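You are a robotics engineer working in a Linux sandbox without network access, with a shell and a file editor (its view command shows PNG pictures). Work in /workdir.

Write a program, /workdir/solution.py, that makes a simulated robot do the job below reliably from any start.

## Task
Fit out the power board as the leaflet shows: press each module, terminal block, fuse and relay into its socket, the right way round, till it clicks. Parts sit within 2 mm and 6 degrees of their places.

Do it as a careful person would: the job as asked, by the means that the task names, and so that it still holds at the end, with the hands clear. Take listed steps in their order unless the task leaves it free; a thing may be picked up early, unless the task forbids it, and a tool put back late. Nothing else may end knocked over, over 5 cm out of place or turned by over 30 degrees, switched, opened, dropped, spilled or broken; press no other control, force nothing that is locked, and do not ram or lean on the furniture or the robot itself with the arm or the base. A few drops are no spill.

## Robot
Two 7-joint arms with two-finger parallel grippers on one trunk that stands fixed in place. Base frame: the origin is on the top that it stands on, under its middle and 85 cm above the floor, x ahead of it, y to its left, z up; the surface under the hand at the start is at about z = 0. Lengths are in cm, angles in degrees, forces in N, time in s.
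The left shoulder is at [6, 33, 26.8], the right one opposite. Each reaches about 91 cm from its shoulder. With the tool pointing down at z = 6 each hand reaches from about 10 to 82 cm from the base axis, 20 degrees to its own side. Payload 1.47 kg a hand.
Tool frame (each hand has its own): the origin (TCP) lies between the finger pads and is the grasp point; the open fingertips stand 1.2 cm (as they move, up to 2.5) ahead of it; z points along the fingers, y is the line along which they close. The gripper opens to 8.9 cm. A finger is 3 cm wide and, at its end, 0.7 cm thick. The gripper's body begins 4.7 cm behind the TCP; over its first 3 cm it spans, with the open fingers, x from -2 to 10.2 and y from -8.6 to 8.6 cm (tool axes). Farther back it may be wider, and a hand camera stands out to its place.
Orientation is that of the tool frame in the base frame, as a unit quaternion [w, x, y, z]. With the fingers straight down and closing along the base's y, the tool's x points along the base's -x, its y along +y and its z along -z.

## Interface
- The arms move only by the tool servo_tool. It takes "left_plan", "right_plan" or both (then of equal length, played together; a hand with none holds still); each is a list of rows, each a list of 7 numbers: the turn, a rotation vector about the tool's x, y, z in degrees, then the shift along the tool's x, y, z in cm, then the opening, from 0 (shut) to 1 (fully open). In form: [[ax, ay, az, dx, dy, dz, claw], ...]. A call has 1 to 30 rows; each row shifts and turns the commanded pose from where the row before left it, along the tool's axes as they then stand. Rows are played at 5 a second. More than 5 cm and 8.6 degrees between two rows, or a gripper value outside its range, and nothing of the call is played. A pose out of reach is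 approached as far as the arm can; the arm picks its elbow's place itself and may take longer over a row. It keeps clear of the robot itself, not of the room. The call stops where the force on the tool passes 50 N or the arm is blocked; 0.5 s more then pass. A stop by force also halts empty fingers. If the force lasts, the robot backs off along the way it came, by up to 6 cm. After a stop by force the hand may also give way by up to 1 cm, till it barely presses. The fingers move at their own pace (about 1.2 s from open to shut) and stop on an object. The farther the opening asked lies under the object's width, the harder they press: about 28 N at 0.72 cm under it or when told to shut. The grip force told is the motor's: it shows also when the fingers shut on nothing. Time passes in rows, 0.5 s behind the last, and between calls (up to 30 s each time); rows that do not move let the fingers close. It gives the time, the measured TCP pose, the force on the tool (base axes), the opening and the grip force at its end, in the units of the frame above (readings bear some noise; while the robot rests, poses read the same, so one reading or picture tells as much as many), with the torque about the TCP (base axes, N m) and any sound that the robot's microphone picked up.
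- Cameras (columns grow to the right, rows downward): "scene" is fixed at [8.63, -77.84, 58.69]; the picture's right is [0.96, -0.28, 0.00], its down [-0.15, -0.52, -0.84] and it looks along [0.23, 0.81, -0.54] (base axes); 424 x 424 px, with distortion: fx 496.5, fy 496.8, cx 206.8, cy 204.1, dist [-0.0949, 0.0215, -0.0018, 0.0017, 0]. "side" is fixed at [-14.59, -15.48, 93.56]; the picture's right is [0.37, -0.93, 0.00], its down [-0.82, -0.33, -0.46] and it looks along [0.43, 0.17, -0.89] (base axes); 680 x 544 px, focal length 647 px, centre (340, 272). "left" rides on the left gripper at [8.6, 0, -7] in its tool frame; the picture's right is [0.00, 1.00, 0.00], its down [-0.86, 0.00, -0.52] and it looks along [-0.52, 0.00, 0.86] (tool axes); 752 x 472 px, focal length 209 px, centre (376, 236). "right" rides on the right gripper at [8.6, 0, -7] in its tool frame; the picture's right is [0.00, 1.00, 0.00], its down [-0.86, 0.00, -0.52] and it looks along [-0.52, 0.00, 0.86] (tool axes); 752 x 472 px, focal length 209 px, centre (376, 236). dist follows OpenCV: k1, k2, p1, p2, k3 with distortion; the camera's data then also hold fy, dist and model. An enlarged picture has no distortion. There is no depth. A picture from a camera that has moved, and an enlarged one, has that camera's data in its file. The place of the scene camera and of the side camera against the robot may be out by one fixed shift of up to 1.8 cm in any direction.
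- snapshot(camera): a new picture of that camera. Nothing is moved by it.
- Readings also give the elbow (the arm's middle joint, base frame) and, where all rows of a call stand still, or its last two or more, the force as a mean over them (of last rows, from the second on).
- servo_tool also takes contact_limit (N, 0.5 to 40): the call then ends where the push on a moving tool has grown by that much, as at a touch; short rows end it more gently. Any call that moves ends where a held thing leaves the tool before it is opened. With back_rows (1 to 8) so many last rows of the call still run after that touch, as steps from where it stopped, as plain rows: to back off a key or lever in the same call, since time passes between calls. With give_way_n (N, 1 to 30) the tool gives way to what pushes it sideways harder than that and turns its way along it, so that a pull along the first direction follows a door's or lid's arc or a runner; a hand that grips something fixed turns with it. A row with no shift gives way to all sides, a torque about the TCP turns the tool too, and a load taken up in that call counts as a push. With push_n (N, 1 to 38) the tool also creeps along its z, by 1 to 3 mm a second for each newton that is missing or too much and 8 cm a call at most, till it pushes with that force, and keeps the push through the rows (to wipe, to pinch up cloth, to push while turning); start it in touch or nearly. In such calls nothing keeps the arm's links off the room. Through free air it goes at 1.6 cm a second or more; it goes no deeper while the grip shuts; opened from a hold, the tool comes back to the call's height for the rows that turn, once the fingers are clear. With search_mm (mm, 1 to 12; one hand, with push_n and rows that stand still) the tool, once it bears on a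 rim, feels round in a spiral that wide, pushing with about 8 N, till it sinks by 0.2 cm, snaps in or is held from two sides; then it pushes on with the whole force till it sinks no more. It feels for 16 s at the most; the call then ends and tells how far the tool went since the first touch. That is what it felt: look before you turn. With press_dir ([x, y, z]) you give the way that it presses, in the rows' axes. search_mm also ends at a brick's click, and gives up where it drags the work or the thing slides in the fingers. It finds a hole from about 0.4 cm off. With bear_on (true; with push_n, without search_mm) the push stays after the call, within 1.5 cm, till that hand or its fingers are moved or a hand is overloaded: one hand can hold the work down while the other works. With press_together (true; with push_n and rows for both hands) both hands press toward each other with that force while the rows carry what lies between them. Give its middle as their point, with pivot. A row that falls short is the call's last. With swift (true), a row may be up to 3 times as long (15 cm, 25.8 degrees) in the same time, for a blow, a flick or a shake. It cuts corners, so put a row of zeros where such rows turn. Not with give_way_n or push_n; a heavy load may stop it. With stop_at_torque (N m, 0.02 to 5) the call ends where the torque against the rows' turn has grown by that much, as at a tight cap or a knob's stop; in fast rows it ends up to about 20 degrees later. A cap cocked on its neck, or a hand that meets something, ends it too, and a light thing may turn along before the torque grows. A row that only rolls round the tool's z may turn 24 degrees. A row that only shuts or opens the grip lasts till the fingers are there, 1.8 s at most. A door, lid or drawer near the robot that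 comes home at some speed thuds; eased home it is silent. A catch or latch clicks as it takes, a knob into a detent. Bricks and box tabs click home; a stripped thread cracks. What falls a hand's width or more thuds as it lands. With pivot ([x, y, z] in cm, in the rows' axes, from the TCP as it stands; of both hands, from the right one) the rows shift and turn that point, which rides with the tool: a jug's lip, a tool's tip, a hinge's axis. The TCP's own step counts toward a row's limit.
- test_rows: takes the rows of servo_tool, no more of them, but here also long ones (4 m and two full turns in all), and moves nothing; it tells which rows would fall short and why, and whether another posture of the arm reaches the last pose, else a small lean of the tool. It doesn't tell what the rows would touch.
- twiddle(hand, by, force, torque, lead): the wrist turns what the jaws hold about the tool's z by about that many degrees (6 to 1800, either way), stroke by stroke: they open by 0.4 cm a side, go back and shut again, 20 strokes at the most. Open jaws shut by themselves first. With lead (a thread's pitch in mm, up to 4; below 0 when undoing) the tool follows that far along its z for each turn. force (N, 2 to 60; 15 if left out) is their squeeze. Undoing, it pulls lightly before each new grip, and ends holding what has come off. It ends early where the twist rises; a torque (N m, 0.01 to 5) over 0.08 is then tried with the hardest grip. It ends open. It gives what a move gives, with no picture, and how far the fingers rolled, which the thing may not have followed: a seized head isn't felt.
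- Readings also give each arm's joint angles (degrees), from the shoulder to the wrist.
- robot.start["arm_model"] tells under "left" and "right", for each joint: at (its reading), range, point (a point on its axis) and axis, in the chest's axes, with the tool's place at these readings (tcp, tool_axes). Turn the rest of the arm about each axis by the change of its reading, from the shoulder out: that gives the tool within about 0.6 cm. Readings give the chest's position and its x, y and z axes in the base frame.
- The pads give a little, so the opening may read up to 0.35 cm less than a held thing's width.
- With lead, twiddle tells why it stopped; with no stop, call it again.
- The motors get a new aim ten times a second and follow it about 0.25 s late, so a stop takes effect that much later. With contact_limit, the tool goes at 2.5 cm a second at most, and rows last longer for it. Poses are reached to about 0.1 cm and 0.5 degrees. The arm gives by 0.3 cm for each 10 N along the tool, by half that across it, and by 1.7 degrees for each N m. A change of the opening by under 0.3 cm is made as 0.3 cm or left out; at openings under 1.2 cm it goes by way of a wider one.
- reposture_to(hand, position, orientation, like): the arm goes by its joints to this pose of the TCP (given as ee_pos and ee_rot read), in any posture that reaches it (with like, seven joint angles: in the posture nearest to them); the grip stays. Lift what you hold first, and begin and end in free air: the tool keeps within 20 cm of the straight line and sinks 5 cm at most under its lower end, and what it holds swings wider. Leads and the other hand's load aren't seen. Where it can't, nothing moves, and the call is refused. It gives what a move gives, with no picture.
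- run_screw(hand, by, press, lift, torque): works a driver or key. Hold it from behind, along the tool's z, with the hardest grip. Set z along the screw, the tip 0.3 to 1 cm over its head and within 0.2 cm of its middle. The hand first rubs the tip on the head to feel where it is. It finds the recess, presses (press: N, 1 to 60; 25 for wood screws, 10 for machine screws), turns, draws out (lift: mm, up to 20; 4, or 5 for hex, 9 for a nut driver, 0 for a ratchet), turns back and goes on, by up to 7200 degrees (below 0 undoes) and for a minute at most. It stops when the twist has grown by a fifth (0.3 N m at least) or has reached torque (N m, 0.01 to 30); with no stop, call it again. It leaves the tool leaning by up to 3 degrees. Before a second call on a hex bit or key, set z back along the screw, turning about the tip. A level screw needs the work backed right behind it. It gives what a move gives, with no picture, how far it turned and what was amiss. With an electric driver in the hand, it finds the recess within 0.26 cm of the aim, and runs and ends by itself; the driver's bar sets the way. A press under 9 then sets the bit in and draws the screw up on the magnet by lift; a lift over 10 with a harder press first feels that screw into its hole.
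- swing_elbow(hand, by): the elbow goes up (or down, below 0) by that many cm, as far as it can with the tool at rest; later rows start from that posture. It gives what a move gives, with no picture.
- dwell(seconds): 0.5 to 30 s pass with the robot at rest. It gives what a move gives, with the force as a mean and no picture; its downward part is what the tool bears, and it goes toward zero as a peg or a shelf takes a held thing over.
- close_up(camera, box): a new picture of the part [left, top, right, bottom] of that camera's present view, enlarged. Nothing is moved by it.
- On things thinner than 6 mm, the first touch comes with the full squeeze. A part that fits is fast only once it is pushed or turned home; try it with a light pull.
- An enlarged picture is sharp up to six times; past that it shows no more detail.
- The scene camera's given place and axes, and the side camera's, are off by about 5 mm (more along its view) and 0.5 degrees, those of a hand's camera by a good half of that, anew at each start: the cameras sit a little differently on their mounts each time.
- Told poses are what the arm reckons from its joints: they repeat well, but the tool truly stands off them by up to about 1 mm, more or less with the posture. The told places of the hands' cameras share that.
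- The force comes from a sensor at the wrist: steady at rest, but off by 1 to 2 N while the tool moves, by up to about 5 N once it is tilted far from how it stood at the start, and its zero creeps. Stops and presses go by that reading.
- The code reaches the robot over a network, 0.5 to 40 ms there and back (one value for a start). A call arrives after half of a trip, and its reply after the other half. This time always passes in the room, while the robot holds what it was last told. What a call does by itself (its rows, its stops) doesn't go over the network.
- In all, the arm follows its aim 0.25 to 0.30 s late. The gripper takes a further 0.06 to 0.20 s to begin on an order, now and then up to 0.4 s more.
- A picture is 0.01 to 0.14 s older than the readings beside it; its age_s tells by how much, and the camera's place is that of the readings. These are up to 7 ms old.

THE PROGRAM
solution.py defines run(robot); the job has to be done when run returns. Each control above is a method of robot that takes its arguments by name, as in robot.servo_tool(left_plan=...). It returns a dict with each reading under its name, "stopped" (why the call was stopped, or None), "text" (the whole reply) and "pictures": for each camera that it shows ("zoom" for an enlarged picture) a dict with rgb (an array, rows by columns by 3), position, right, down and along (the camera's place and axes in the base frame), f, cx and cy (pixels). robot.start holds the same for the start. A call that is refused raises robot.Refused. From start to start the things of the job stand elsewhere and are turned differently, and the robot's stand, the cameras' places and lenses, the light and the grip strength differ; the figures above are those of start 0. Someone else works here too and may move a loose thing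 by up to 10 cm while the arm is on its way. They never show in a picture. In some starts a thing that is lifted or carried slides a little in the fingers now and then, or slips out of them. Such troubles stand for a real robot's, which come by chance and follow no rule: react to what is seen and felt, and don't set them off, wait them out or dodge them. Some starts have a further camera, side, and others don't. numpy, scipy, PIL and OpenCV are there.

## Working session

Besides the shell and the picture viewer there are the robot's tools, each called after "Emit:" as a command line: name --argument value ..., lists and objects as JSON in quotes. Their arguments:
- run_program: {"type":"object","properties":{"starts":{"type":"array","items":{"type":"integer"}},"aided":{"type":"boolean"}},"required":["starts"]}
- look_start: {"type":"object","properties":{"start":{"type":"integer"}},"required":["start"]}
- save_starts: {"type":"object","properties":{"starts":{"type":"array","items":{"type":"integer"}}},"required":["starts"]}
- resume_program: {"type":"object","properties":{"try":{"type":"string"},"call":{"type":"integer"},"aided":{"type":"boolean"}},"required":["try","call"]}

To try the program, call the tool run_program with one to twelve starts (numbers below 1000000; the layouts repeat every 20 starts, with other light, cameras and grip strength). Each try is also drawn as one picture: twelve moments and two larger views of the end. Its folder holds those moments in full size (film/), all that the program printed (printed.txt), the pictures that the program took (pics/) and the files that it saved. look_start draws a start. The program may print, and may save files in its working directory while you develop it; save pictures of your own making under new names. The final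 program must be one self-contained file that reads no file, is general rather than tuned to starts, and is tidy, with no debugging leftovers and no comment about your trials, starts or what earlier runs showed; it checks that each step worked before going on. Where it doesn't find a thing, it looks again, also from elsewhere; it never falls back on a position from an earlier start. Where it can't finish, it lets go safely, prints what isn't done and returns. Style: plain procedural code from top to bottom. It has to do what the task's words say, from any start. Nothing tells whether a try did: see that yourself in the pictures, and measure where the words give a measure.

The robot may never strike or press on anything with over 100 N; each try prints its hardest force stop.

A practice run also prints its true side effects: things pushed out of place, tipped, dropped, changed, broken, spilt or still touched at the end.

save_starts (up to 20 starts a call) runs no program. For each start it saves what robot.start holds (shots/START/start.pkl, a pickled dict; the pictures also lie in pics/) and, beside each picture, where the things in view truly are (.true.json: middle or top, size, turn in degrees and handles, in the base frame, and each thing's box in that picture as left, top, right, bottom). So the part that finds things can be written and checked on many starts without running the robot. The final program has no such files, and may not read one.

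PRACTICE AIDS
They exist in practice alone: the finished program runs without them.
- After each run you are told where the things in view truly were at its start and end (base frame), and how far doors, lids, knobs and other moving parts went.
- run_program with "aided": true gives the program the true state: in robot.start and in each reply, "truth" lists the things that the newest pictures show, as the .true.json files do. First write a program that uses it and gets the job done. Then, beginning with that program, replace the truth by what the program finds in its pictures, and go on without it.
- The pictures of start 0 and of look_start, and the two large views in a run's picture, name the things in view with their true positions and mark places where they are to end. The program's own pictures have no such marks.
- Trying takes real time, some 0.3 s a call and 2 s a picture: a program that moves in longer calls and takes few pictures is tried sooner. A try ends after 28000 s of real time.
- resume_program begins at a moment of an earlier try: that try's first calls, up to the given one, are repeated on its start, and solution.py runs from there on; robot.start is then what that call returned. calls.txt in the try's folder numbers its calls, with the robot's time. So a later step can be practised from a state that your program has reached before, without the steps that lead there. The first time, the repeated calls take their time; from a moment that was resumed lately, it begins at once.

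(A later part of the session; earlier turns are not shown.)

```bash
cd /workdir && cat src/l_fit.py src/i_find.py src/g_board.py
```

```text
# ---------------------------------------------------------------- putting a part in

HARDEST_PRESS = 32
CLICKS = ("snap", "click")


def fitted_covers(cell, board):
    return [(part.kind.model, board @ part.seat) for part in cell.parts if part.fitted]


def board_nearby(cell, arm, part):
    """The board's pose as this arm has it in its present posture; the board has a little play in its brackets."""
    view = look(cell, arm, carry(cell.board, part.seat[:3, 3]), 6.5)
    view.blockers += fitted_covers(cell, cell.board) + [(part.kind.model, held(cell, arm) if arm.load else cell.board @ part.seat)]
    board, support = fit_pose(BOARD, cell.board, [view], (0.1, 0.1, 0.05, 0.05, 0.05, 0.3), (0.25, 0.15, 0.1, 0.06, 0.03), cell.board @ part.seat)
    return board if support > 0.25 else cell.board


def check_way_round(cell, arm, view):
    """A last look at which way round the part is, now that its top shows from close by."""
    kind, T = arm.load.kind, view.tool @ arm.load.in_hand
    lens = evidence_about(view, carry(T, kind.middle))
    if not kind.either_way and exact_score(kind, lens, T @ turn(z=180))[0] > exact_score(kind, lens, T)[0] + 0.4:
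        arm.load.in_hand = arm.load.in_hand @ turn(z=180)


def press(cell, arm, force, unloaded, lowest):
    """Pushes down step by step up to a force, giving way to the sides, till it clicks or the tool is at the height lowest."""
    for _ in range(20):
        felt = reading(cell, arm, "wrist_force") - unloaded
        if felt[2] > force or tool(cell, arm)[2, 3] < lowest:
            return False
        move(cell, arm, shift(*np.clip(0.02 * felt[:2], -0.12, 0.12), -np.clip(0.035 * (force - felt[2]), 0.06, 0.15)) @ aim(cell, arm))
        if any(sound in cell.now["text"].partition("heard:")[2] for sound in CLICKS):
            return True
    return False


def ease_off(cell, arm):
    glide(cell, arm, tool(cell, arm))


def put_in(cell, arm, part):
    """Lines the held part up over its socket, presses it in and lets go. Returns whether it clicked."""
    kind, load = part.kind, arm.load
    check_way_round(cell, arm, check_hold(cell, arm))
    seats = seats_of(cell, part)
    if not visit(cell, arm, [shift(z=6.5) @ seat @ inverse(load.in_hand) for seat in seats]):
        cell.failed += [(arm, seat @ inverse(load.in_hand)) for seat in seats]
        raise Setback(f"the {arm.name} arm finds no way to the {kind.name}'s socket")
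    on_board_as = inverse(cell.board) @ min(seats, key=lambda seat: apart(seat, held(cell, arm))[1])
    check_hold(cell, arm)
    for aside, trial_force in ((0, 14), (0, 14), (0.13, 14), (-0.13, 14), (0, HARDEST_PRESS)):
        move(cell, arm, shift(z=kind.pins + 1.2) @ cell.board @ on_board_as @ inverse(load.in_hand), 1.5, contact_limit=8)
        check_hold(cell, arm)
        seat = board_nearby(cell, arm, part) @ on_board_as
        home = seat @ inverse(load.in_hand) @ shift(x=aside)
        move(cell, arm, shift(z=kind.pins + 0.3) @ home, 0.5, contact_limit=4)
        unloaded = reading(cell, arm, "wrist_force")
        glide(cell, arm, shift(z=0.2) @ home, 0.1, contact_limit=3)
        clicked = press(cell, arm, trial_force, unloaded, home[2, 3] - 0.3)
        if clicked or tool(cell, arm)[2, 3] - home[2, 3] < kind.pins - 0.1 or trial_force == HARDEST_PRESS:
            break
        ease_off(cell, arm)
    clicked = clicked or press(cell, arm, HARDEST_PRESS, unloaded, home[2, 3] - 0.3)
    ease_off(cell, arm)
    open_and_leave(cell, arm, load.grip.opening, 3)
    return clicked


def standing_in_socket(cell, arm, part):
    """Looks at the socket. Returns the part's pose there against its seat, or None if it is not seen to stand in it."""
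    settle(cell)
    board, kind = board_nearby(cell, arm, part), part.kind
    view = view_of(cell, arm, kind, board @ part.seat, [(BOARD, board)] + fitted_covers(cell, board))
    fits = [track(cell, kind, [view], board @ part.seat @ shift(z=height), [(0.02, 0.02, 0.15, 2, 2, 1)], board[:3, :3])
            for height in (0, 0.7 * kind.pins)]
    lens = evidence_about(view, carry(board @ part.seat, kind.middle))
    T, merit = max(fits, key=lambda fit: exact_score(kind, lens, fit[0])[0])
    return inverse(board @ part.seat) @ T if merit > 0.15 else None


def press_from_above(cell, arm, part):
    """Presses a part that stands in its socket home with the shut fingertips. Returns whether it clicked."""
    kind, seat = part.kind, cell.board @ part.seat
    move(cell, arm, shift(z=4) @ aim(cell, arm))
    set_fingers(cell, arm, 0)
    solids = np.concatenate([fixed_solids(cell), placed(seat, kind.solids)])
    homes = [seat @ shift(z=kind.top + fingertip(0)) @ turn(z=yaw) @ DOWN for yaw in range(0, 360, 90)]
    homes = [T for T in homes if gaps(moved(T, hand_shape(0.0).tips), solids).min() > -0.05 and cost_at(cell, arm, T, 0, solids)[0] < np.inf]
    if not visit(cell, arm, [shift(z=6.5) @ T for T in homes]):
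        raise Setback(f"the {arm.name} hand finds no way to press on the {kind.name}")
    settle(cell)
    home = board_nearby(cell, arm, part) @ inverse(cell.board) @ min(homes, key=lambda T: apart(T, tool(cell, arm))[1])
    move(cell, arm, shift(z=kind.pins + 0.5) @ home, 1.0, contact_limit=4)
    unloaded = reading(cell, arm, "wrist_force")
    glide(cell, arm, home, 0.1, contact_limit=3)
    clicked = press(cell, arm, HARDEST_PRESS, unloaded, home[2, 3] - 0.3)
    move(cell, arm, shift(z=3) @ tool(cell, arm), 1.0)
    set_fingers(cell, arm, 3.5)
    return clicked


def see_home(cell, arm, part, clicked):
    """Makes sure that the part is home, and presses it once more if it did not click."""
    standing = standing_in_socket(cell, arm, part)
    if standing is not None and not clicked:
        clicked = press_from_above(cell, arm, part)
        standing = standing_in_socket(cell, arm, part)
    part.fitted = clicked or (standing is not None and standing[2, 3] < 0.12)
    move(cell, arm, shift(z=4.5) @ aim(cell, arm))
    if not part.fitted:
        raise Setback(f"the {part.kind.name} did not go home")


# ---------------------------------------------------------------- finding the parts

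LOOK_ALIKES = {"black": ("hole",), "yellow": ("gold",)}


def patches(cell, view, paint):
    """Places where a picture from above shows a patch of this paint that is no part of the board or the bench."""
    image = cv2.resize(view.image, None, fx=1 / 3, fy=1 / 3, interpolation=cv2.INTER_AREA)
    origin = view.eye[:3, 3]
    sight = rays(view, 3 * np.stack(np.meshgrid(*map(np.arange, image.shape[1::-1])), -1) + 1)
    scale = view.f / 3 / origin[2]
    known = np.full(image.shape[:2], -1)
    for model, T in [(BOARD, cell.board)] + [(part.kind.model, cell.board @ part.seat) for part in cell.parts if part.fitted]:
        box = first_hit(model, carry(inverse(T), origin), sight.reshape(-1, 3) @ T[:3, :3])[0].reshape(known.shape)
        known = np.where(box >= 0, model.paint[box], known)
    own = np.isin(known, [PAINT_INDEX[name] for name in (paint, *LOOK_ALIKES.get(paint, ()))])
    level = np.log(image.mean(-1) + 6)
    ring = [np.array([[1, 0, 3.2 * scale * np.cos(a)], [0, 1, 3.2 * scale * np.sin(a)]]) for a in np.arange(12) * np.pi / 6]
    around = np.sort([cv2.warpAffine(cv2.blur(level, (5, 5)), way, level.shape[::-1], borderMode=cv2.BORDER_REPLICATE) for way in ring], axis=0)
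    if paint == "black":
        evidence = np.clip(around[4] - level - 0.2, 0, 2) ** 2 * (np.linalg.norm(chroma(image), axis=-1) < 0.3)
    else:
        evidence = np.clip(paint_evidence(image)[PAINT_INDEX[paint]] + 0.3, 0, 1)
    if paint == "green":
        evidence[(cv2.dilate((known >= 0).astype(np.uint8), np.ones((7, 7))) > 0) & (level < around[6] + 0.25)] = 0
    evidence[cv2.dilate(own.astype(np.uint8), np.ones((5, 5))) > 0] = 0
    smooth = cv2.GaussianBlur(evidence.astype(np.float32), (0, 0), (1.0 if paint == "black" else 0.6) * scale)
    rows, columns = np.nonzero((smooth == cv2.dilate(smooth, np.ones((int(2.5 * scale) | 1,) * 2))) & (smooth > 0.07))
    found = []
    for row, column in sorted(zip(rows, columns), key=lambda place: -smooth[place]):
        way = sight[row, column] / sight[row, column, 2]
        place = origin + way * (1.5 - origin[2])
        place = origin + way * (ground(cell, place[None])[0] + (2.0 if paint == "black" else 0.7) - origin[2])
        line = np.c_[origin + way * (np.arange(3.5, 20)[:, None] - origin[2]), np.zeros(17)]
        if place[0] > -4 and gaps(line, np.concatenate([cell.bench, cell.stand])).min() > 0 and not hidden(view, place[None] + [0, 0, 0.5])[0]:
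            found.append(place)
    return found[:5]


def middle_of(thing):
    return carry(thing.pose, thing.kind.middle)


def on_board(cell, place):
    x, y, _ = carry(inverse(cell.board), place)
    return abs(x) < 6.2 and abs(y) < 9.5


def bench_view(cell, arm, target, half):
    view = look(cell, arm, target, half)
    view.blockers.append((COVER, cell.board))
    return view


def wanted(cell, kind):
    return sum(part.kind is kind and not part.fitted for part in cell.parts)


def rank(cell, thing):
    """The board is full of things that look like parts, so what seems to lie on it comes last."""
    return thing.score * (0.4 if on_board(cell, middle_of(thing)) else 1)


def scan(cell, y, yaw, kind_on_board=None):
    """Looks down on the strip of the bench about y and notes the loose parts there."""
    arm = cell.arms[int(y > 0)]
    park(cell, arm.other)
    upright = turn(z=arm.side * yaw) @ DOWN @ turn(y=8)
    if not visit(cell, arm, [shift(x, y, 35) @ upright @ shift(*-arm.mount[:3, 3]) for x in (13 + yaw / 20, 16, 19, 23)], worst=8):
        return
    settle(cell)
    found = [thing for thing in cell.loose if abs(middle_of(thing)[1] - y) > 12]
    for x in (10, cell.board[0, 3] + 2):
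        view = bench_view(cell, arm, (x, y, 0), 11.5 if yaw % 180 == 0 else 15)
        for kind in KINDS:
            for place in patches(cell, view, kind.paint) if wanted(cell, kind) else ():
                if kind is kind_on_board or not on_board(cell, place):
                    found.append(pose_in(cell, kind, [view], place, 1.6 if kind is RELAY else 0.9))
    cell.loose = []
    for thing in sorted(found, key=lambda thing: -rank(cell, thing)):
        room = [np.linalg.norm((middle_of(thing) - middle_of(other))[:2]) - 0.7 * max(thing.kind.radius, other.kind.radius) for other in cell.loose]
        if thing.score > 2 and thing.merit > 0.05 and min(room, default=1) > 0:
            cell.loose.append(thing)


def next_viewpoint(cell, target, sights, slant):
    """Takes a camera to where it sees target from a new side. Returns its arm, or None."""
    options = []
    for arm, bearing in itertools.product(cell.arms, range(0, 360, 30)):
        sight = (turn(z=bearing) @ turn(y=-slant))[:3, :3] @ [0, 0, -1]
        line = np.c_[target - sight * np.arange(4.0, 20)[:, None], np.zeros(16)]
        novelty = min([np.degrees(np.arccos(min(sight @ other, 1))) for other in sights], default=60)
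        if novelty > 25 and gaps(line, np.concatenate([cell.bench, cell.stand])).min() > 1:
            poses = viewing_poses(arm, target, bearing, slant, 20)
            costs = [effort(arm, postures_for(arm, T), reading(cell, arm, "joint angles")).min(initial=99) for T in poses]
            options.append((min(costs) - 0.08 * min(novelty, 55) + 2 * (not parked(cell, arm.other)), arm, poses))
    for _, arm, poses in sorted(options, key=lambda option: option[0])[:8]:
        park(cell, arm.other)
        if visit(cell, arm, poses, worst=8):
            settle(cell)
            return arm
    return None


def at_rest(cell, kind, T):
    """The pose with the small errors taken out that would have the part tilt on level ground, or float over it."""
    faces = kind.rests_on @ T[:3, :3].T
    tilt = np.degrees(np.cross(faces[faces[:, 2].argmin()], [0, 0, -1]))
    middle = shift(*carry(T, kind.middle))
    for guess in ([middle @ turn(*tilt) @ inverse(middle) @ T] if faces[:, 2].min() < -0.997 else []) + [T]:
        corners = carry(guess, kind.corners)
        afloat = corners[:, 2] - ground(cell, corners)
        if abs(afloat.min()) < 0.2 and (guess is T or (afloat < afloat.min() + 0.02).sum() > 2):
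            return shift(z=-afloat.min()) @ guess
    return T


def inspect(cell, thing):
    """Looks at a loose part from several sides till it is plain what it is and how it lies. Returns that, or None."""
    cell.loose = [other for other in cell.loose if other is not thing]
    target, views, best = middle_of(thing), [], None
    for slant in (35, 35, 50, 55, 50):
        arm = next_viewpoint(cell, target, [unit(target - view.eye[:3, 3]) for view in views], slant)
        if arm is None:
            continue
        views.append(bench_view(cell, arm, target, thing.kind.radius + 1.8))
        if len(views) > 1:
            best = max((pose_in(cell, kind, views, target, 0.9) for kind in KINDS if kind.paint == thing.kind.paint and wanted(cell, kind)),
                       key=lambda found: found.score)
            if best.merit < 0.1 or best.lead > 2:
                break
    if best is None or best.merit < 0.2:
        return None
    best.pose, best.score = at_rest(cell, best.kind, best.pose), best.score / len(views)
    cell.loose.append(best)
    return best


def find(cell, part):
    """Finds a loose part of the right kind, looking first where it was last seen. Returns it with its pose, or None."""
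    kind, middle = part.kind, cell.board[1, 3]
    strips = sorted(middle + np.array([-30, -11, 11, 30]), key=lambda strip: abs(strip - part.last_seen))
    plan = [(part.last_seen, 0, kind if abs(part.last_seen - middle) < 10 else None)]
    plan += [(strip, 0, None) for strip in strips if abs(strip - part.last_seen) > 4] + [(middle, 0, kind)]
    plan += [(middle + offset, 90, kind) for offset in (0, -20, 20, -38, 38)]
    tried = []
    for strip in [None] + plan:
        if strip:
            scan(cell, *strip)
        for thing in sorted([thing for thing in cell.loose if thing.kind.paint == kind.paint],
                            key=lambda thing: (thing.kind is not kind, -rank(cell, thing)))[:3]:
            doubtful = thing.kind is not kind or thing.score < 4
            if not (doubtful and strip in [None] + plan[:4]) and all(np.linalg.norm(middle_of(thing) - place) > 1.5 for place in tried):
                tried += [middle_of(thing)] if strip else []
                found = inspect(cell, thing)
                if found and found.kind is kind:
                    part.last_seen = middle_of(found)[1]
                    return found
    return None


# ---------------------------------------------------------------- finding the board, and how each camera sits on its hand

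def chroma(image):
    """Colour without brightness."""
    level = image.mean(-1, keepdims=True)
    return (image - level) / (level + 6)


def top_view(view, height, corner, size, scale):
    """The picture laid onto a level plane (rows along x, columns along y), and where it shows that plane."""
    xs, ys = np.meshgrid(*(corner[k] + np.arange(int(size[k] * scale)) / scale for k in (0, 1)), indexing="ij")
    points = np.stack([xs, ys, np.full(xs.shape, height)], -1)
    coarse = points[::4, ::4]
    unseen = hidden(view, coarse.reshape(-1, 3)).reshape(coarse.shape[:2]).astype(np.uint8)
    unseen = cv2.resize(cv2.dilate(unseen, np.ones((3, 3))), xs.shape[::-1], interpolation=cv2.INTER_NEAREST)
    return sample(view.image, project(view, points)[0]), unseen == 0


def board_in(view):
    """The board's pose in a picture from above and how well the picture confirms it."""
    corner, scale, reach = np.array([-5.0, -60.0]), 3, 42
    image, seen = top_view(view, -TABLE, corner, (75, 120), scale)
    green = np.where(seen, np.clip(chroma(image) @ [-0.5, 1, -0.5], 0, 0.2) - 0.1, 0).astype(np.float32)
    grid = np.stack([*np.meshgrid(*[np.arange(-reach, reach + 1) / scale] * 2, indexing="ij"), np.full((2 * reach + 1,) * 2, 5.0)], -1)
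    box = first_hit(BOARD, grid.reshape(-1, 3), np.broadcast_to([0, 0, -1.0], (grid.size // 3, 3)))[0].reshape(grid.shape[:2])
    rim = (box < 0) & (cv2.dilate((box >= 0).astype(np.uint8), np.ones((11, 11))) > 0)
    pattern = ((box == 0).astype(np.float32) - rim - 0.5 * (box > 0)).astype(np.float32)
    yaws = np.arange(0, 360, 5.0)
    match = np.array([cv2.filter2D(green, -1, cv2.warpAffine(pattern, cv2.getRotationMatrix2D((reach, reach), yaw, 1), pattern.shape),
                                   borderType=cv2.BORDER_CONSTANT) for yaw in yaws])
    fits = []
    for _ in range(3):
        k, row, column = np.unravel_index(match.argmax(), match.shape)
        match[:, max(row - 30, 0):row + 30, max(column - 30, 0):column + 30] = -np.inf
        guess = shift(*corner + np.array([row, column]) / scale, -TABLE) @ turn(z=yaws[k])
        fits += [fit_pose(BOARD, guess @ turn(z=yaw), [view], (1, 1, 0.6, 0.3, 0.3, 4), (0.8, 0.5, 0.3, 0.2, 0.1)) for yaw in (0, 180)]
    return max(fits, key=lambda fit: fit[1])


def set_white(arm, view):
    """Takes the camera's colour cast from the bright part of a picture of the bench."""
    colours = view.image[::4, ::4].reshape(-1, 3)
    level = colours.mean(1)
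    bright = (level > np.percentile(level, 45)) & (colours.max(1) < 245)
    cast = np.median(colours[bright] / level[bright, None], axis=0)
    arm.white = arm.white * cast
    view.image /= cast


def find_board(cell):
    arm = cell.arms[0]
    for hand in cell.arms:
        T = tool(cell, hand)
        if T[2, 3] < hand.shoulder[2] + 3:
            glide(cell, hand, shift(z=hand.shoulder[2] + 3 - T[2, 3]) @ T)
    park(cell, arm.other)
    for x, y in ((28, -6), (28, 8), (26, -20), (34, 0), (20, -8)):
        if visit(cell, arm, [shift(x, y, 28) @ DOWN]):
            settle(cell)
            view = look(cell, arm, (x, y, 0), 24)
            set_white(arm, view)
            board, support = board_in(view)
            if support > 0.42:
                cell.board, cell.bench = board, bench_solids(board)
                return
    raise Setback("the power board is not to be seen")


def board_sightings(cell, arm):
    """Views of the board from several sides and in unlike postures, each with the board's pose as it shows there."""
    park(cell, arm.other)
    middle, sightings = cell.board[:3, 3], []
    for yaw, sideways, forward, swing in ((0, 0, 0, 0), (0, 0, 32, 0), (0, 28, -18, -40), (90, 0, 30, 40), (90, 0, -25, 0),
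                                          (180, 0, -28, 40), (180, 25, 10, -60)):
        axes = turn(z=arm.side * yaw) @ DOWN @ turn(x=arm.side * sideways) @ turn(y=forward)
        poses = [shift(*middle) @ axes @ shift(*-arm.mount[:3, 3] - [-4, 0, distance]) for distance in (22, 25)]
        if visit(cell, arm, poses, reading(cell, arm, "joint angles") + swing * np.array([1, 0, -1, 0, 0, 0, 0]), worst=8):
            settle(cell)
            if not sightings:
                set_white(arm, look(cell, arm, middle, 20))
            view = look(cell, arm, middle, 8)
            board, support = fit_pose(BOARD, cell.board, [view], (1, 1, 1, 2, 2, 2), (0.8, 0.6, 0.5, 0.4, 0.3, 0.2, 0.12, 0.06, 0.03))
            if support > 0.42:
                sightings.append((view, board))
    if len(sightings) < 3:
        raise Setback(f"the {arm.name} camera does not get a clear look at the board")
    return sightings


def calibrate(cell):
    """Learns where the board is, how each camera sits on its hand and how far each joint is off its reading."""
    sightings = [board_sightings(cell, arm) for arm in cell.arms]
    level = shift(*cell.board[:3, 3]) @ turn(z=arctan(cell.board[1, 0], cell.board[0, 0]))
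    corners = np.array(list(itertools.product((-5, 5), (-7, 7), (0,))))

    def unpack(x):
        board = shift(*x[:3]) @ level @ turn(z=x[3])
        return board, [(NOMINAL_MOUNT @ shift(*y[:3]) @ turn(*y[3:6]), y[6:]) for y in x[4:].reshape(2, 13)]

    def misses(x):
        board, settings = unpack(x)
        found = [x / ([2, 2, 2, 4] + ([0.4] * 6 + [0.15] * 7) * 2)]
        for arm, (mount, zero), seen in zip(cell.arms, settings, sightings):
            for view, shown in seen:
                lens = Record(eye=true_tool(arm, view.tool, view.joints, zero) @ mount, f=view.f, centre=view.centre)
                pixels, depth = project(lens, carry(board, corners))
                found.append(((pixels - project(view, carry(shown, corners))[0]) * depth[:, None] / view.f / 0.025).ravel())
        return np.concatenate(found)

    cell.board, settings = unpack(least_squares(misses, np.zeros(30), loss="soft_l1", f_scale=2.0).x)
    cell.bench = bench_solids(cell.board)
    for arm, (mount, zero) in zip(cell.arms, settings):
        arm.mount, arm.zero = mount, zero
```

```bash
cd /workdir && cat src/b_models.py src/b_models2.py src/c_fit.py; cat dev/devlog.py dev/devrun.py
```

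```text
# ---------------------------------------------------------------- what the kit looks like

PAINTS = {"bench": (120, 120, 120), "black": (30, 30, 30), "hole": (5, 5, 5), "white": (220, 220, 220), "metal": (150, 150, 150),
          "print": (90, 90, 90), "gold": (124, 86, 30), "yellow": (170, 115, 12), "red": (175, 22, 14), "blue": (28, 55, 126),
          "purple": (60, 36, 84), "green": (45, 130, 50), "pcb green": (18, 75, 35)}
PAINT_INDEX = {name: k for k, name in enumerate(PAINTS)}


def edge_colour(inner, outer):
    """The direction in colour space along which an edge between two paints is looked for."""
    change = np.subtract(PAINTS[inner], PAINTS[outer], dtype=float)
    brightness = 0.3
    if "print" in (inner, outer) or (outer == "bench" and inner not in ("black", "white", "hole", "metal")):
        brightness = 0.0
    return unit(change - (1 - brightness) * change.mean())


EDGE_COLOUR = np.array([[edge_colour(inner, outer) for outer in PAINTS] for inner in PAINTS])


def block(xs, ys, zs, paint, bevel=0.0, edges=True):
    """A box; a single number stands for a span to both sides of zero."""
    spans = [sorted(span) if np.ndim(span) else (-span, span) for span in (xs, ys, zs)]
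    return Record(low=[s[0] for s in spans], high=[s[1] for s in spans], paint=paint, bevel=bevel, edges=edges)


def about(middle, half):
    return middle - half, middle + half


def build_model(blocks, spacing=0.12):
    """The boxes as arrays, with points spread along their edges."""
    model = Record(low=np.array([b.low for b in blocks], float), high=np.array([b.high for b in blocks], float),
                   paint=np.array([PAINT_INDEX[b.paint] for b in blocks]), bevel=np.array([b.bevel for b in blocks]))
    rows = []
    for k, b in enumerate(blocks):
        size = model.high[k] - model.low[k]
        for axis, side1, side2 in itertools.product(range(3), (0, 1), (0, 1)):
            count = int((size[axis] - 2 * b.bevel) / spacing) if b.edges else 0
            face1, face2 = np.eye(3)[(axis + 1) % 3], np.eye(3)[(axis + 2) % 3]
            for n in range(count):
                along = (b.bevel + (n + 0.5) / count * (size[axis] - 2 * b.bevel)) * np.eye(3)[axis]
                point = model.low[k] + along + size * (side1 * face1 + side2 * face2)
                rows.append([*point, *face1 * (2 * side1 - 1), *face2 * (2 * side2 - 1), k])
    rows = np.array(rows).reshape(-1, 10)
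    model.edge = Record(point=rows[:, :3], face1=rows[:, 3:6], face2=rows[:, 6:9], box=rows[:, 9].astype(int))
    return model


# The board's frame: origin in the middle of its top face, x toward the relays, y toward the red fuse.
# A part's frame: origin in the middle of the face that comes to rest on its socket, axes as the board's once fitted.
RELAY_SEATS = [(3.4, 6.6, 1.3), (3.4, 1.6, 1.3)]
FUSE_SEATS = {"red": (-0.8, 7.0, 0.9), "blue": (-0.8, 3.8, 0.9), "yellow": (-0.8, 0.6, 0.9)}
TERMINAL_SEATS = {2: (-4.4, 5.6, 0.8), 4: (-4.4, -1.2, 0.8)}
DRIVER_SEAT, CONTROLLER_SEAT = (3.2, -3.0, 0.85), (1.4, -7.2, 0.85)


def board_blocks():
    blocks = [block(5.89, 9.19, (-0.16, 0), "pcb green"), block(about(-0.6, 0.3), about(-3.4, 0.39), (0, 0.12), "black")]
    for x, y, top in RELAY_SEATS:
        blocks += [block(about(x, 1.49), about(y, 1.49), (0, top), "black"),
                   block((x - 1.458, x - 1.268), about(y, 1.31), (top, top + 0.003), "white"),
                   block((x - 1.5, x - 1.49), about(y, 1.31), (0.76, 1.19), "white")]
    for colour, (x, y, top) in FUSE_SEATS.items():
        blocks += [block(about(x, 0.445), about(y, 1.09), (0, top - 0.01), "black"),
                   block((x - 1.157, x - 0.543), about(y, 1.105), (0, 0.004), colour)]
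    for poles, (x, y, top) in TERMINAL_SEATS.items():
        blocks += [block(about(x, 0.57), about(y, 0.254 * poles + 0.17), (0, top), "green"),
                   block(about(x, 0.373), about(y, 0.254 * poles - 0.026), (top, top + 0.003), "hole")]
    for (x, y, top), length, row in ((DRIVER_SEAT, 1.1, 0.635), (CONTROLLER_SEAT, 1.99, 0.762)):
        blocks += [block(about(x, length), about(y + row, 0.21), (0, top), "yellow"),
                   block(about(x, length), about(y - row, 0.21), (0, top), "black")]
    return blocks


def pin_rows(count, row):
    blocks = []
    for y, paint in ((row, "yellow"), (-row, "black")):
        blocks.append(block(0.127 * count, about(y, 0.125), (0, 0.25), paint))
        blocks += [block(about(0.254 * (k - (count - 1) / 2), 0.032), about(y, 0.032), (-0.6, 0), "gold") for k in range(count)]
    return blocks


def controller_blocks():
    return [block(2.07, 0.905, (0.25, 0.41), "blue"), block(1.91, (0.625, 0.906), (0.41, 0.414), "yellow"),
            block((1.265, 2.15), 0.38, (0.41, 0.79), "metal", 0.05),
            block(about(-0.3, 0.36), 0.36, (0.41, 0.525), "black")] + pin_rows(15, 0.762)


def driver_blocks():
    return [block(1.185, 0.785, (0.25, 0.41), "purple"), block(1.025, (0.5, 0.786), (0.41, 0.414), "yellow"),
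            block(0.455, 0.45, (0.5, 1.4), "metal"),
            block(about(-0.85, 0.14), 0.14, (0.41, 0.53), "metal", edges=False)] + pin_rows(8, 0.635)


def terminal_blocks(poles):
    half = 0.254 * poles
    blocks = [block(0.75, half + 0.06, (0, 1.2), "green", 0.05), block(0.355, half - 0.045, (-0.69, 0), "green"),
              block(0.275, half - 0.125, (-0.8, -0.69), "green")]
    for y in 0.508 * np.arange(poles) + 0.254 - half:
        blocks += [block((-0.753, -0.75), about(y, 0.17), (0.3, 0.8), "black"),
                   block(about(-0.3, 0.17), about(y, 0.17), (1.2, 1.21), "metal", edges=False),
                   block(about(-0.3, 0.035), about(y, 0.16), (1.21, 1.215), "black")]
    return blocks


def fuse_blocks(colour):
    blocks = [block(0.2, 0.915, (0, 1.04), colour, 0.03), block(0.253, 0.948, (1.04, 1.235), colour, 0.03),
              block(0.16, 0.28, (1.235, 1.238), "print", edges=False)]
    for side in (1, -1):
        blocks += [block(0.04, (side * 0.2, side * 0.73), (-0.65, 0), "metal"),
                   block(0.08, about(side * 0.68, 0.09), (1.235, 1.238), "metal")]
    return blocks


def relay_blocks():
    return [block(1.39, 1.39, (0, 2.49), "black", 0.1), block((-1.27, -0.79), 1.215, (2.49, 2.493), "white"),
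            block((-1.393, -1.39), 1.215, (0.19, 0.67), "white"), block((-0.35, 0.65), 1.05, (2.49, 2.492), "print", edges=False),
            block(about(0.85, 0.04), 0.325, (-1.1, 0), "gold"), block(about(-0.9, 0.325), 0.04, (-1.1, 0), "gold"),
            block(0.325, about(0.9, 0.04), (-1.1, 0), "gold"), block(0.325, about(-0.9, 0.04), (-1.1, 0), "gold")]


BOARD = build_model(board_blocks(), 0.2)


# ---------------------------------------------------------------- fitting a model's edges to pictures

def project(view, points):
    """Pixel positions and depths of points given in the base frame."""
    q = (points - view.eye[:3, 3]) @ view.eye[:3, :3]
    depth = np.maximum(q[..., 2], 1e-3)
    return view.centre + view.f * q[..., :2] / depth[..., None], depth


def rays(view, pixels):
    flat = (np.asarray(pixels, float) - view.centre) / view.f
    return np.concatenate([flat, np.ones(flat.shape[:-1] + (1,))], -1) @ view.eye[:3, :3].T


def sample(image, pixels):
    grid = np.asarray(pixels, np.float32)
    return cv2.remap(image, grid[..., 0], grid[..., 1], cv2.INTER_LINEAR, borderMode=cv2.BORDER_REPLICATE)


def first_hit(model, origins, directions):
    """For each ray the first box that it meets (-1 for none) and how far along the ray that is."""
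    slope = (1 / np.where(abs(directions) < 1e-9, 1e-9, directions)).astype(np.float32)
    origins = np.broadcast_to(origins, directions.shape).astype(np.float32)
    near, far = np.float32(0), np.float32(1e9)
    for axis in range(3):
        a = (model.low[:, axis].astype(np.float32) - origins[:, axis, None]) * slope[:, axis, None]
        b = (model.high[:, axis].astype(np.float32) - origins[:, axis, None]) * slope[:, axis, None]
        near, far = np.maximum(near, np.minimum(a, b)), np.minimum(far, np.maximum(a, b))
    near = np.where(near <= far, near, np.inf)
    reach = near.min(1)
    return np.where(np.isfinite(reach), near.argmin(1), -1), reach


def hidden(view, points):
    """Which points lie outside the picture, or behind something known to stand in its way."""
    pixels, depth = project(view, points)
    height, width = view.image.shape[:2]
    out = (depth < 1) | (pixels < 3).any(-1) | (pixels[..., 0] > width - 4) | (pixels[..., 1] > height - 4)
    for model, T in view.blockers:
        eye = carry(inverse(T), view.eye[:3, 3])
        out |= first_hit(model, eye, carry(inverse(T), points) - eye)[1] < 0.998
    return out


def silhouette(model, eye):
    """The points on the model's edges where, seen from eye, one paint borders on another."""
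    edge = model.edge
    sight = eye - edge.point
    index = np.nonzero(((sight * edge.face1).sum(1) > 0) != ((sight * edge.face2).sum(1) > 0))[0]
    point, corner, box = edge.point[index], edge.face1[index] + edge.face2[index], edge.box[index]
    along = np.cross(edge.face1[index], edge.face2[index])
    outward = unit(np.cross(along, sight[index]))
    outward *= np.sign((outward * corner).sum(1))[:, None]
    inside, _ = first_hit(model, eye, point - 0.008 * outward - eye)
    outside, _ = first_hit(model, eye, point + 0.02 * outward - eye)
    inner, outer = model.paint[box], np.where(outside < 0, PAINT_INDEX["bench"], model.paint[outside])
    keep = (inside == box) & EDGE_COLOUR[inner, outer].any(1)
    point = point + model.bevel[box, None] * (outward - corner)
    return point[keep], along[keep], outward[keep], inner[keep], outer[keep]


def outline(model, T, view):
    """The model's edge points in a view, and the change of colour to expect across each."""
    found = silhouette(model, carry(inverse(T), view.eye[:3, 3]))
    shown = ~hidden(view, carry(T, found[0]))
    point, along, outward, inner, outer = (values[shown] for values in found)
    pixel = project(view, carry(T, point))[0]
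    normal = unit(project(view, carry(T, point + 0.01 * along))[0] - pixel)[:, ::-1] * [1, -1]
    normal *= np.sign((normal * (project(view, carry(T, point + 0.01 * outward))[0] - pixel)).sum(1))[:, None]
    either_way = ((inner == PAINT_INDEX["metal"]) | view.shadowless) & (outer == PAINT_INDEX["bench"])
    return Record(point=point, pixel=pixel, normal=normal, change=EDGE_COLOUR[inner, outer], either_way=either_way)


def edge_profiles(view, line, reach):
    """How strongly the picture shows the expected change at each whole step across the edge points."""
    steps = np.arange(-reach - 1, reach + 2)
    across = line.pixel[:, None] + steps[None, :, None] * line.normal[:, None]
    along = (line.normal[:, ::-1] * [1, -1])[:, None] * 1.5
    colours = sum(sample(view.image, across + k * along) for k in (-1, 0, 1)) / 3
    level = colours.mean(2)
    level = 0.5 * level.mean(1, keepdims=True) + 0.25 * (level[:, :-2] + level[:, 2:]) + 12
    change = (colours[:, :-2] - colours[:, 2:]) / level[..., None]
    profile = (change * line.change[:, None]).sum(2)
    return np.where(line.either_way[:, None], np.maximum(profile, 0.9 * abs(change.mean(2))), profile)


def nearest_peaks(profile, expected, window):
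    """The offset and strength of the best edge near the expected offset in each profile."""
    reach = profile.shape[1] // 2
    steps = np.arange(1 - reach, reach)
    middle = profile[:, 1:-1]
    peak = (middle >= profile[:, :-2]) & (middle > profile[:, 2:]) & (middle > 0)
    merit = np.sqrt(np.where(peak, middle, 0)) * np.exp(-0.5 * ((steps - expected[:, None]) / window) ** 2)
    rows, best = np.arange(len(profile)), merit.argmax(1)
    a, b, c = profile[rows, best], profile[rows, best + 1], profile[rows, best + 2]
    offset = steps[best] + np.clip(0.5 * (a - c) / np.minimum(a - 2 * b + c, -1e-6), -0.5, 0.5)
    return offset, np.where(merit[rows, best] > 1e-4, np.clip(b / 0.16 - 0.2, 0, 1), 0)


def fit_edges(terms, start, spread, windows=(0.12, 0.06, 0.03, 0.015), prior=None):
    """Finds the numbers x that lay model edges on picture edges.

    Each term is (model, view, placing), where placing(x) is the model's pose as that view has it. spread says
    how far each number may stray from prior. Returns x and the share of the edges that the pictures confirm.
    """
    x, spread = np.array(start, float), np.asarray(spread, float)
    prior = x.copy() if prior is None else prior
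    support = 0.0
    for window in windows:
        found = []
        for model, view, placing in terms:
            T = placing(x)
            line = outline(model, T, view)
            if len(line.point) < 4:
                continue
            scale = view.f / project(view, T[None, :3, 3])[1][0]
            width = max(window * scale, 0.9)
            slopes = np.zeros((len(line.point), len(x)))
            for k in np.nonzero(spread)[0]:
                moved = placing(x + 1e-3 * (np.arange(len(x)) == k))
                if abs(moved - T).max() > 0:
                    slopes[:, k] = ((project(view, carry(moved, line.point))[0] - line.pixel) * line.normal).sum(1) / 1e-3
            found.append((edge_profiles(view, line, int(2.5 * width) + 2), slopes, width, max(0.025 * scale, 1.2)))
        if not found:
            return x, 0.0
        step = np.zeros(len(x))
        for narrowing in (1.0, 0.8, 0.6, 0.5):
            normal_matrix = np.diag(1 / np.maximum(spread, 1e-6) ** 2)
            pull, agreement = normal_matrix @ (prior - x), []
            for profile, slopes, width, tolerance in found:
                offset, strength = nearest_peaks(profile, slopes @ step, width * narrowing)
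                miss = offset - slopes @ step
                weight = 0.5 * strength / (1 + (miss / (width * narrowing)) ** 2) ** 2 / width
                normal_matrix += slopes.T @ (slopes * weight[:, None])
                pull += slopes.T @ (weight * offset)
                agreement.append(strength * np.exp(-0.5 * (miss / tolerance) ** 2))
            step = np.linalg.solve(normal_matrix, pull)
        x += step
        support = np.concatenate(agreement).mean()
    return x, support


def nudged(T, x, frame):
    """T shifted by x[:3] along the axes of frame and turned by x[3:] about them."""
    return frame @ shift(*x[:3]) @ turn(*x[3:]) @ inverse(frame) @ T


def fit_pose(model, T, views, spread, windows=(0.12, 0.08, 0.05, 0.03, 0.015), frame=None, prior=None):
    frame = shift(*T[:3, 3]) if frame is None else frame
    x, support = fit_edges([(model, view, lambda x: nudged(T, x, frame)) for view in views], np.zeros(6), spread, windows, prior)
    return nudged(T, x, frame), support
import pickle,time,sys
np.set_printoptions(precision=2,suppress=True,linewidth=200)
LOG=[]; TAG=['']; DEV=open('dev.txt','w'); CELL=[None]
def note(*a): print(*a,file=DEV,flush=True)
def who(n=2,depth=3):
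    out=[];f=sys._getframe(n)
    while f and len(out)<depth:
        if f.f_code.co_name not in('call','glide','move','look','_look','bench_view','view_of','wrapped','<genexpr>','<lambda>'): out.append(f.f_code.co_name)
        f=f.f_back
    return '<'.join(out)
class Spy:
    def __init__(s,real): s.real=real; s.start=real.start; s.Refused=real.Refused; s.n=0; s.last=None
    def __getattr__(s,name):
        def call(**k):
            s.n+=1
            try: r=getattr(s.real,name)(**k)
            except s.real.Refused as e: note('#',s.n,who(),name,'REFUSED',str(e)[:200],k.get('like')); raise
            s.last=r
            if name in('servo_tool','reposture_to'):
                h=k.get('hand') or ('left' if 'left_plan' in k else 'right'); opts={a:b for a,b in k.items() if 'plan' not in a and a not in('hand','position','orientation','like')}
                extra=' | '.join(l for l in r['text'].split('\n') if not l.startswith(('t:','left_','right_','chest')) and l.strip() and 'joints allow' not in l and 'stops so far' not in l)
                note(f"#{s.n} t{r['t']:.1f} {who()} {h[0]}",opts or '',np.array(r[h+'_ee_pos']),*(('q',np.round(r[h+'_joint angles']).astype(int)) if name[0]=='r' else ('F',np.array(r[h+'_wrist_force']),'w',r[h+'_opening'],'g',r[h+'_gripper_force'])),extra[:400],'STOP '+r['stopped'] if r['stopped'] and r['stopped'] not in extra else '')
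            return r
        return call
_set_up=set_up
def set_up(robot):
    CELL[0]=_set_up(Spy(robot)); return CELL[0]
_look=look
def look(cell,arm,target,half):
    v=_look(cell,arm,target,half); r=cell.robot.last; p=r['pictures']['zoom']
    v.number=len(LOG)
    LOG.append(dict(tag=TAG[0],caller=who(1),call=cell.robot.n,hand=arm.name,t=cell.now['t'],png=cv2.imencode('.png',p['rgb'][...,::-1])[1],tool=v.tool,eye=v.eye,f=v.f,centre=v.centre,white=arm.white.copy(),opening=arm.opening,target=np.array(target),
        truth=r.get('truth'),mount=arm.mount.copy(),zero=arm.zero.copy(),board=cell.board,other=(tool(cell,arm.other),arm.other.opening,reading(cell,arm.other,'joint angles')),joints=reading(cell,arm,'joint angles'),fits=[],load=arm.load and (arm.load.kind.name,arm.load.in_hand.copy())))
    return v
_track=track
def track(cell,kind,views,T,spread,axes=np.eye(3)):
    R,s=_track(cell,kind,views,T,spread,axes); A=views[-1].tool[:3,:3]
    note('   track',who(1,2),'v',[v.number for v in views],'sup %.2f'%s,'d(tool)',(carry(R,kind.middle)-carry(T,kind.middle))@A,turn_vector(R[:3,:3]@T[:3,:3].T)@A)
    for v in views: LOG[v.number]['fits'].append((kind.name,R,T))
    return R,s
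_pose_in=pose_in
def pose_in(cell,kind,views,target,radius):
    r=_pose_in(cell,kind,views,target,radius)
    if len(views)>1 or r.score>3: note('   pose_in',kind.name,[v.number for v in views],middle_of(r),'tilt %.0f score %.1f merit %.2f lead %.1f'%(np.degrees(np.arccos(r.pose[2,2])),r.score,r.merit,r.lead))
    for v in views: LOG[v.number]['fits'].append((kind.name,r.pose,None))
    return r
def save_log(): pickle.dump(LOG,open('log.pkl','wb'))
def gs(g): return f"ax{abs(g.pose[:3,1]).argmax()} w{g.width:.2f}/{g.opening:.1f} f{g.firmness:.2f} tip {carry(g.pose,(0,0,fingertip(g.width)))} z {g.pose[:3,2]}"
import traceback
def _wrap(name,after):
    f=globals()[name]
    def wrapped(*a,**k):
        t=time.process_time(); r=f(*a,**k); after(r,time.process_time()-t,*a,**k); return r
    globals()[name]=wrapped
def _plan(label):
    def after(r,dt,cell,*a):
        if r is None: note('PLAN',label,'none','%.1fs'%dt)
        elif hasattr(r,'grip'): note('PLAN',label,r.arm.name,gs(r.grip),'cost %.1f'%r.cost,'%.1fs'%dt,*(('\n     taking',gs(r.taking),'meet',r.meeting.pose[:3,3],'%.1f'%r.meeting.cost) if r.taking else ()))
        else: note('PLAN',label,r.arm.name,r.start[:3,3],r.way,'%.1fs'%dt)
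    return after
for _n in('plan_direct','plan_handover','plan_any_grip','plan_push'): _wrap(_n,_plan(_n))
_wrap('standing_in_socket',lambda r,dt,*a: note('   STANDING',None if r is None else (r[:3,3],turn_vector(r[:3,:3]))))
_wrap('board_nearby',lambda r,dt,cell,arm,part: note('   board_nearby v',len(LOG)-1,carry(r,part.seat[:3,3])-carry(cell.board,part.seat[:3,3]),turn_vector(r[:3,:3]@cell.board[:3,:3].T)))
_wrap('calibrate',lambda r,dt,cell: note('BOARD',cell.board[:3,3],turn_vector(cell.board[:3,:3])))
_wrap('find_route',lambda r,dt,cell,arm,*a: (r is None or len(r)>1 or dt>1) and note('   route',arm.name,r and len(r),'%.1fs'%dt))
_fit=fit
def fit(cell,part):
    TAG[0]=part.kind.name; note('=====',part.kind.name,'t',cell.now['t'],'call',cell.robot.n); r=_fit(cell,part); note('===== RESULT',part.kind.name,part.fitted); save_log(); return r
_Setback=Setback
class Setback(_Setback):
    def __init__(s,m): super().__init__(m); note('SETBACK',who(1),m)
_run=run
def run(robot):
    try: _run(robot)
    except Exception: note(traceback.format_exc()); print(traceback.format_exc()[-1200:])
    finally: save_log(); print('t',CELL[0].now['t'],'calls',CELL[0].robot.n)
```

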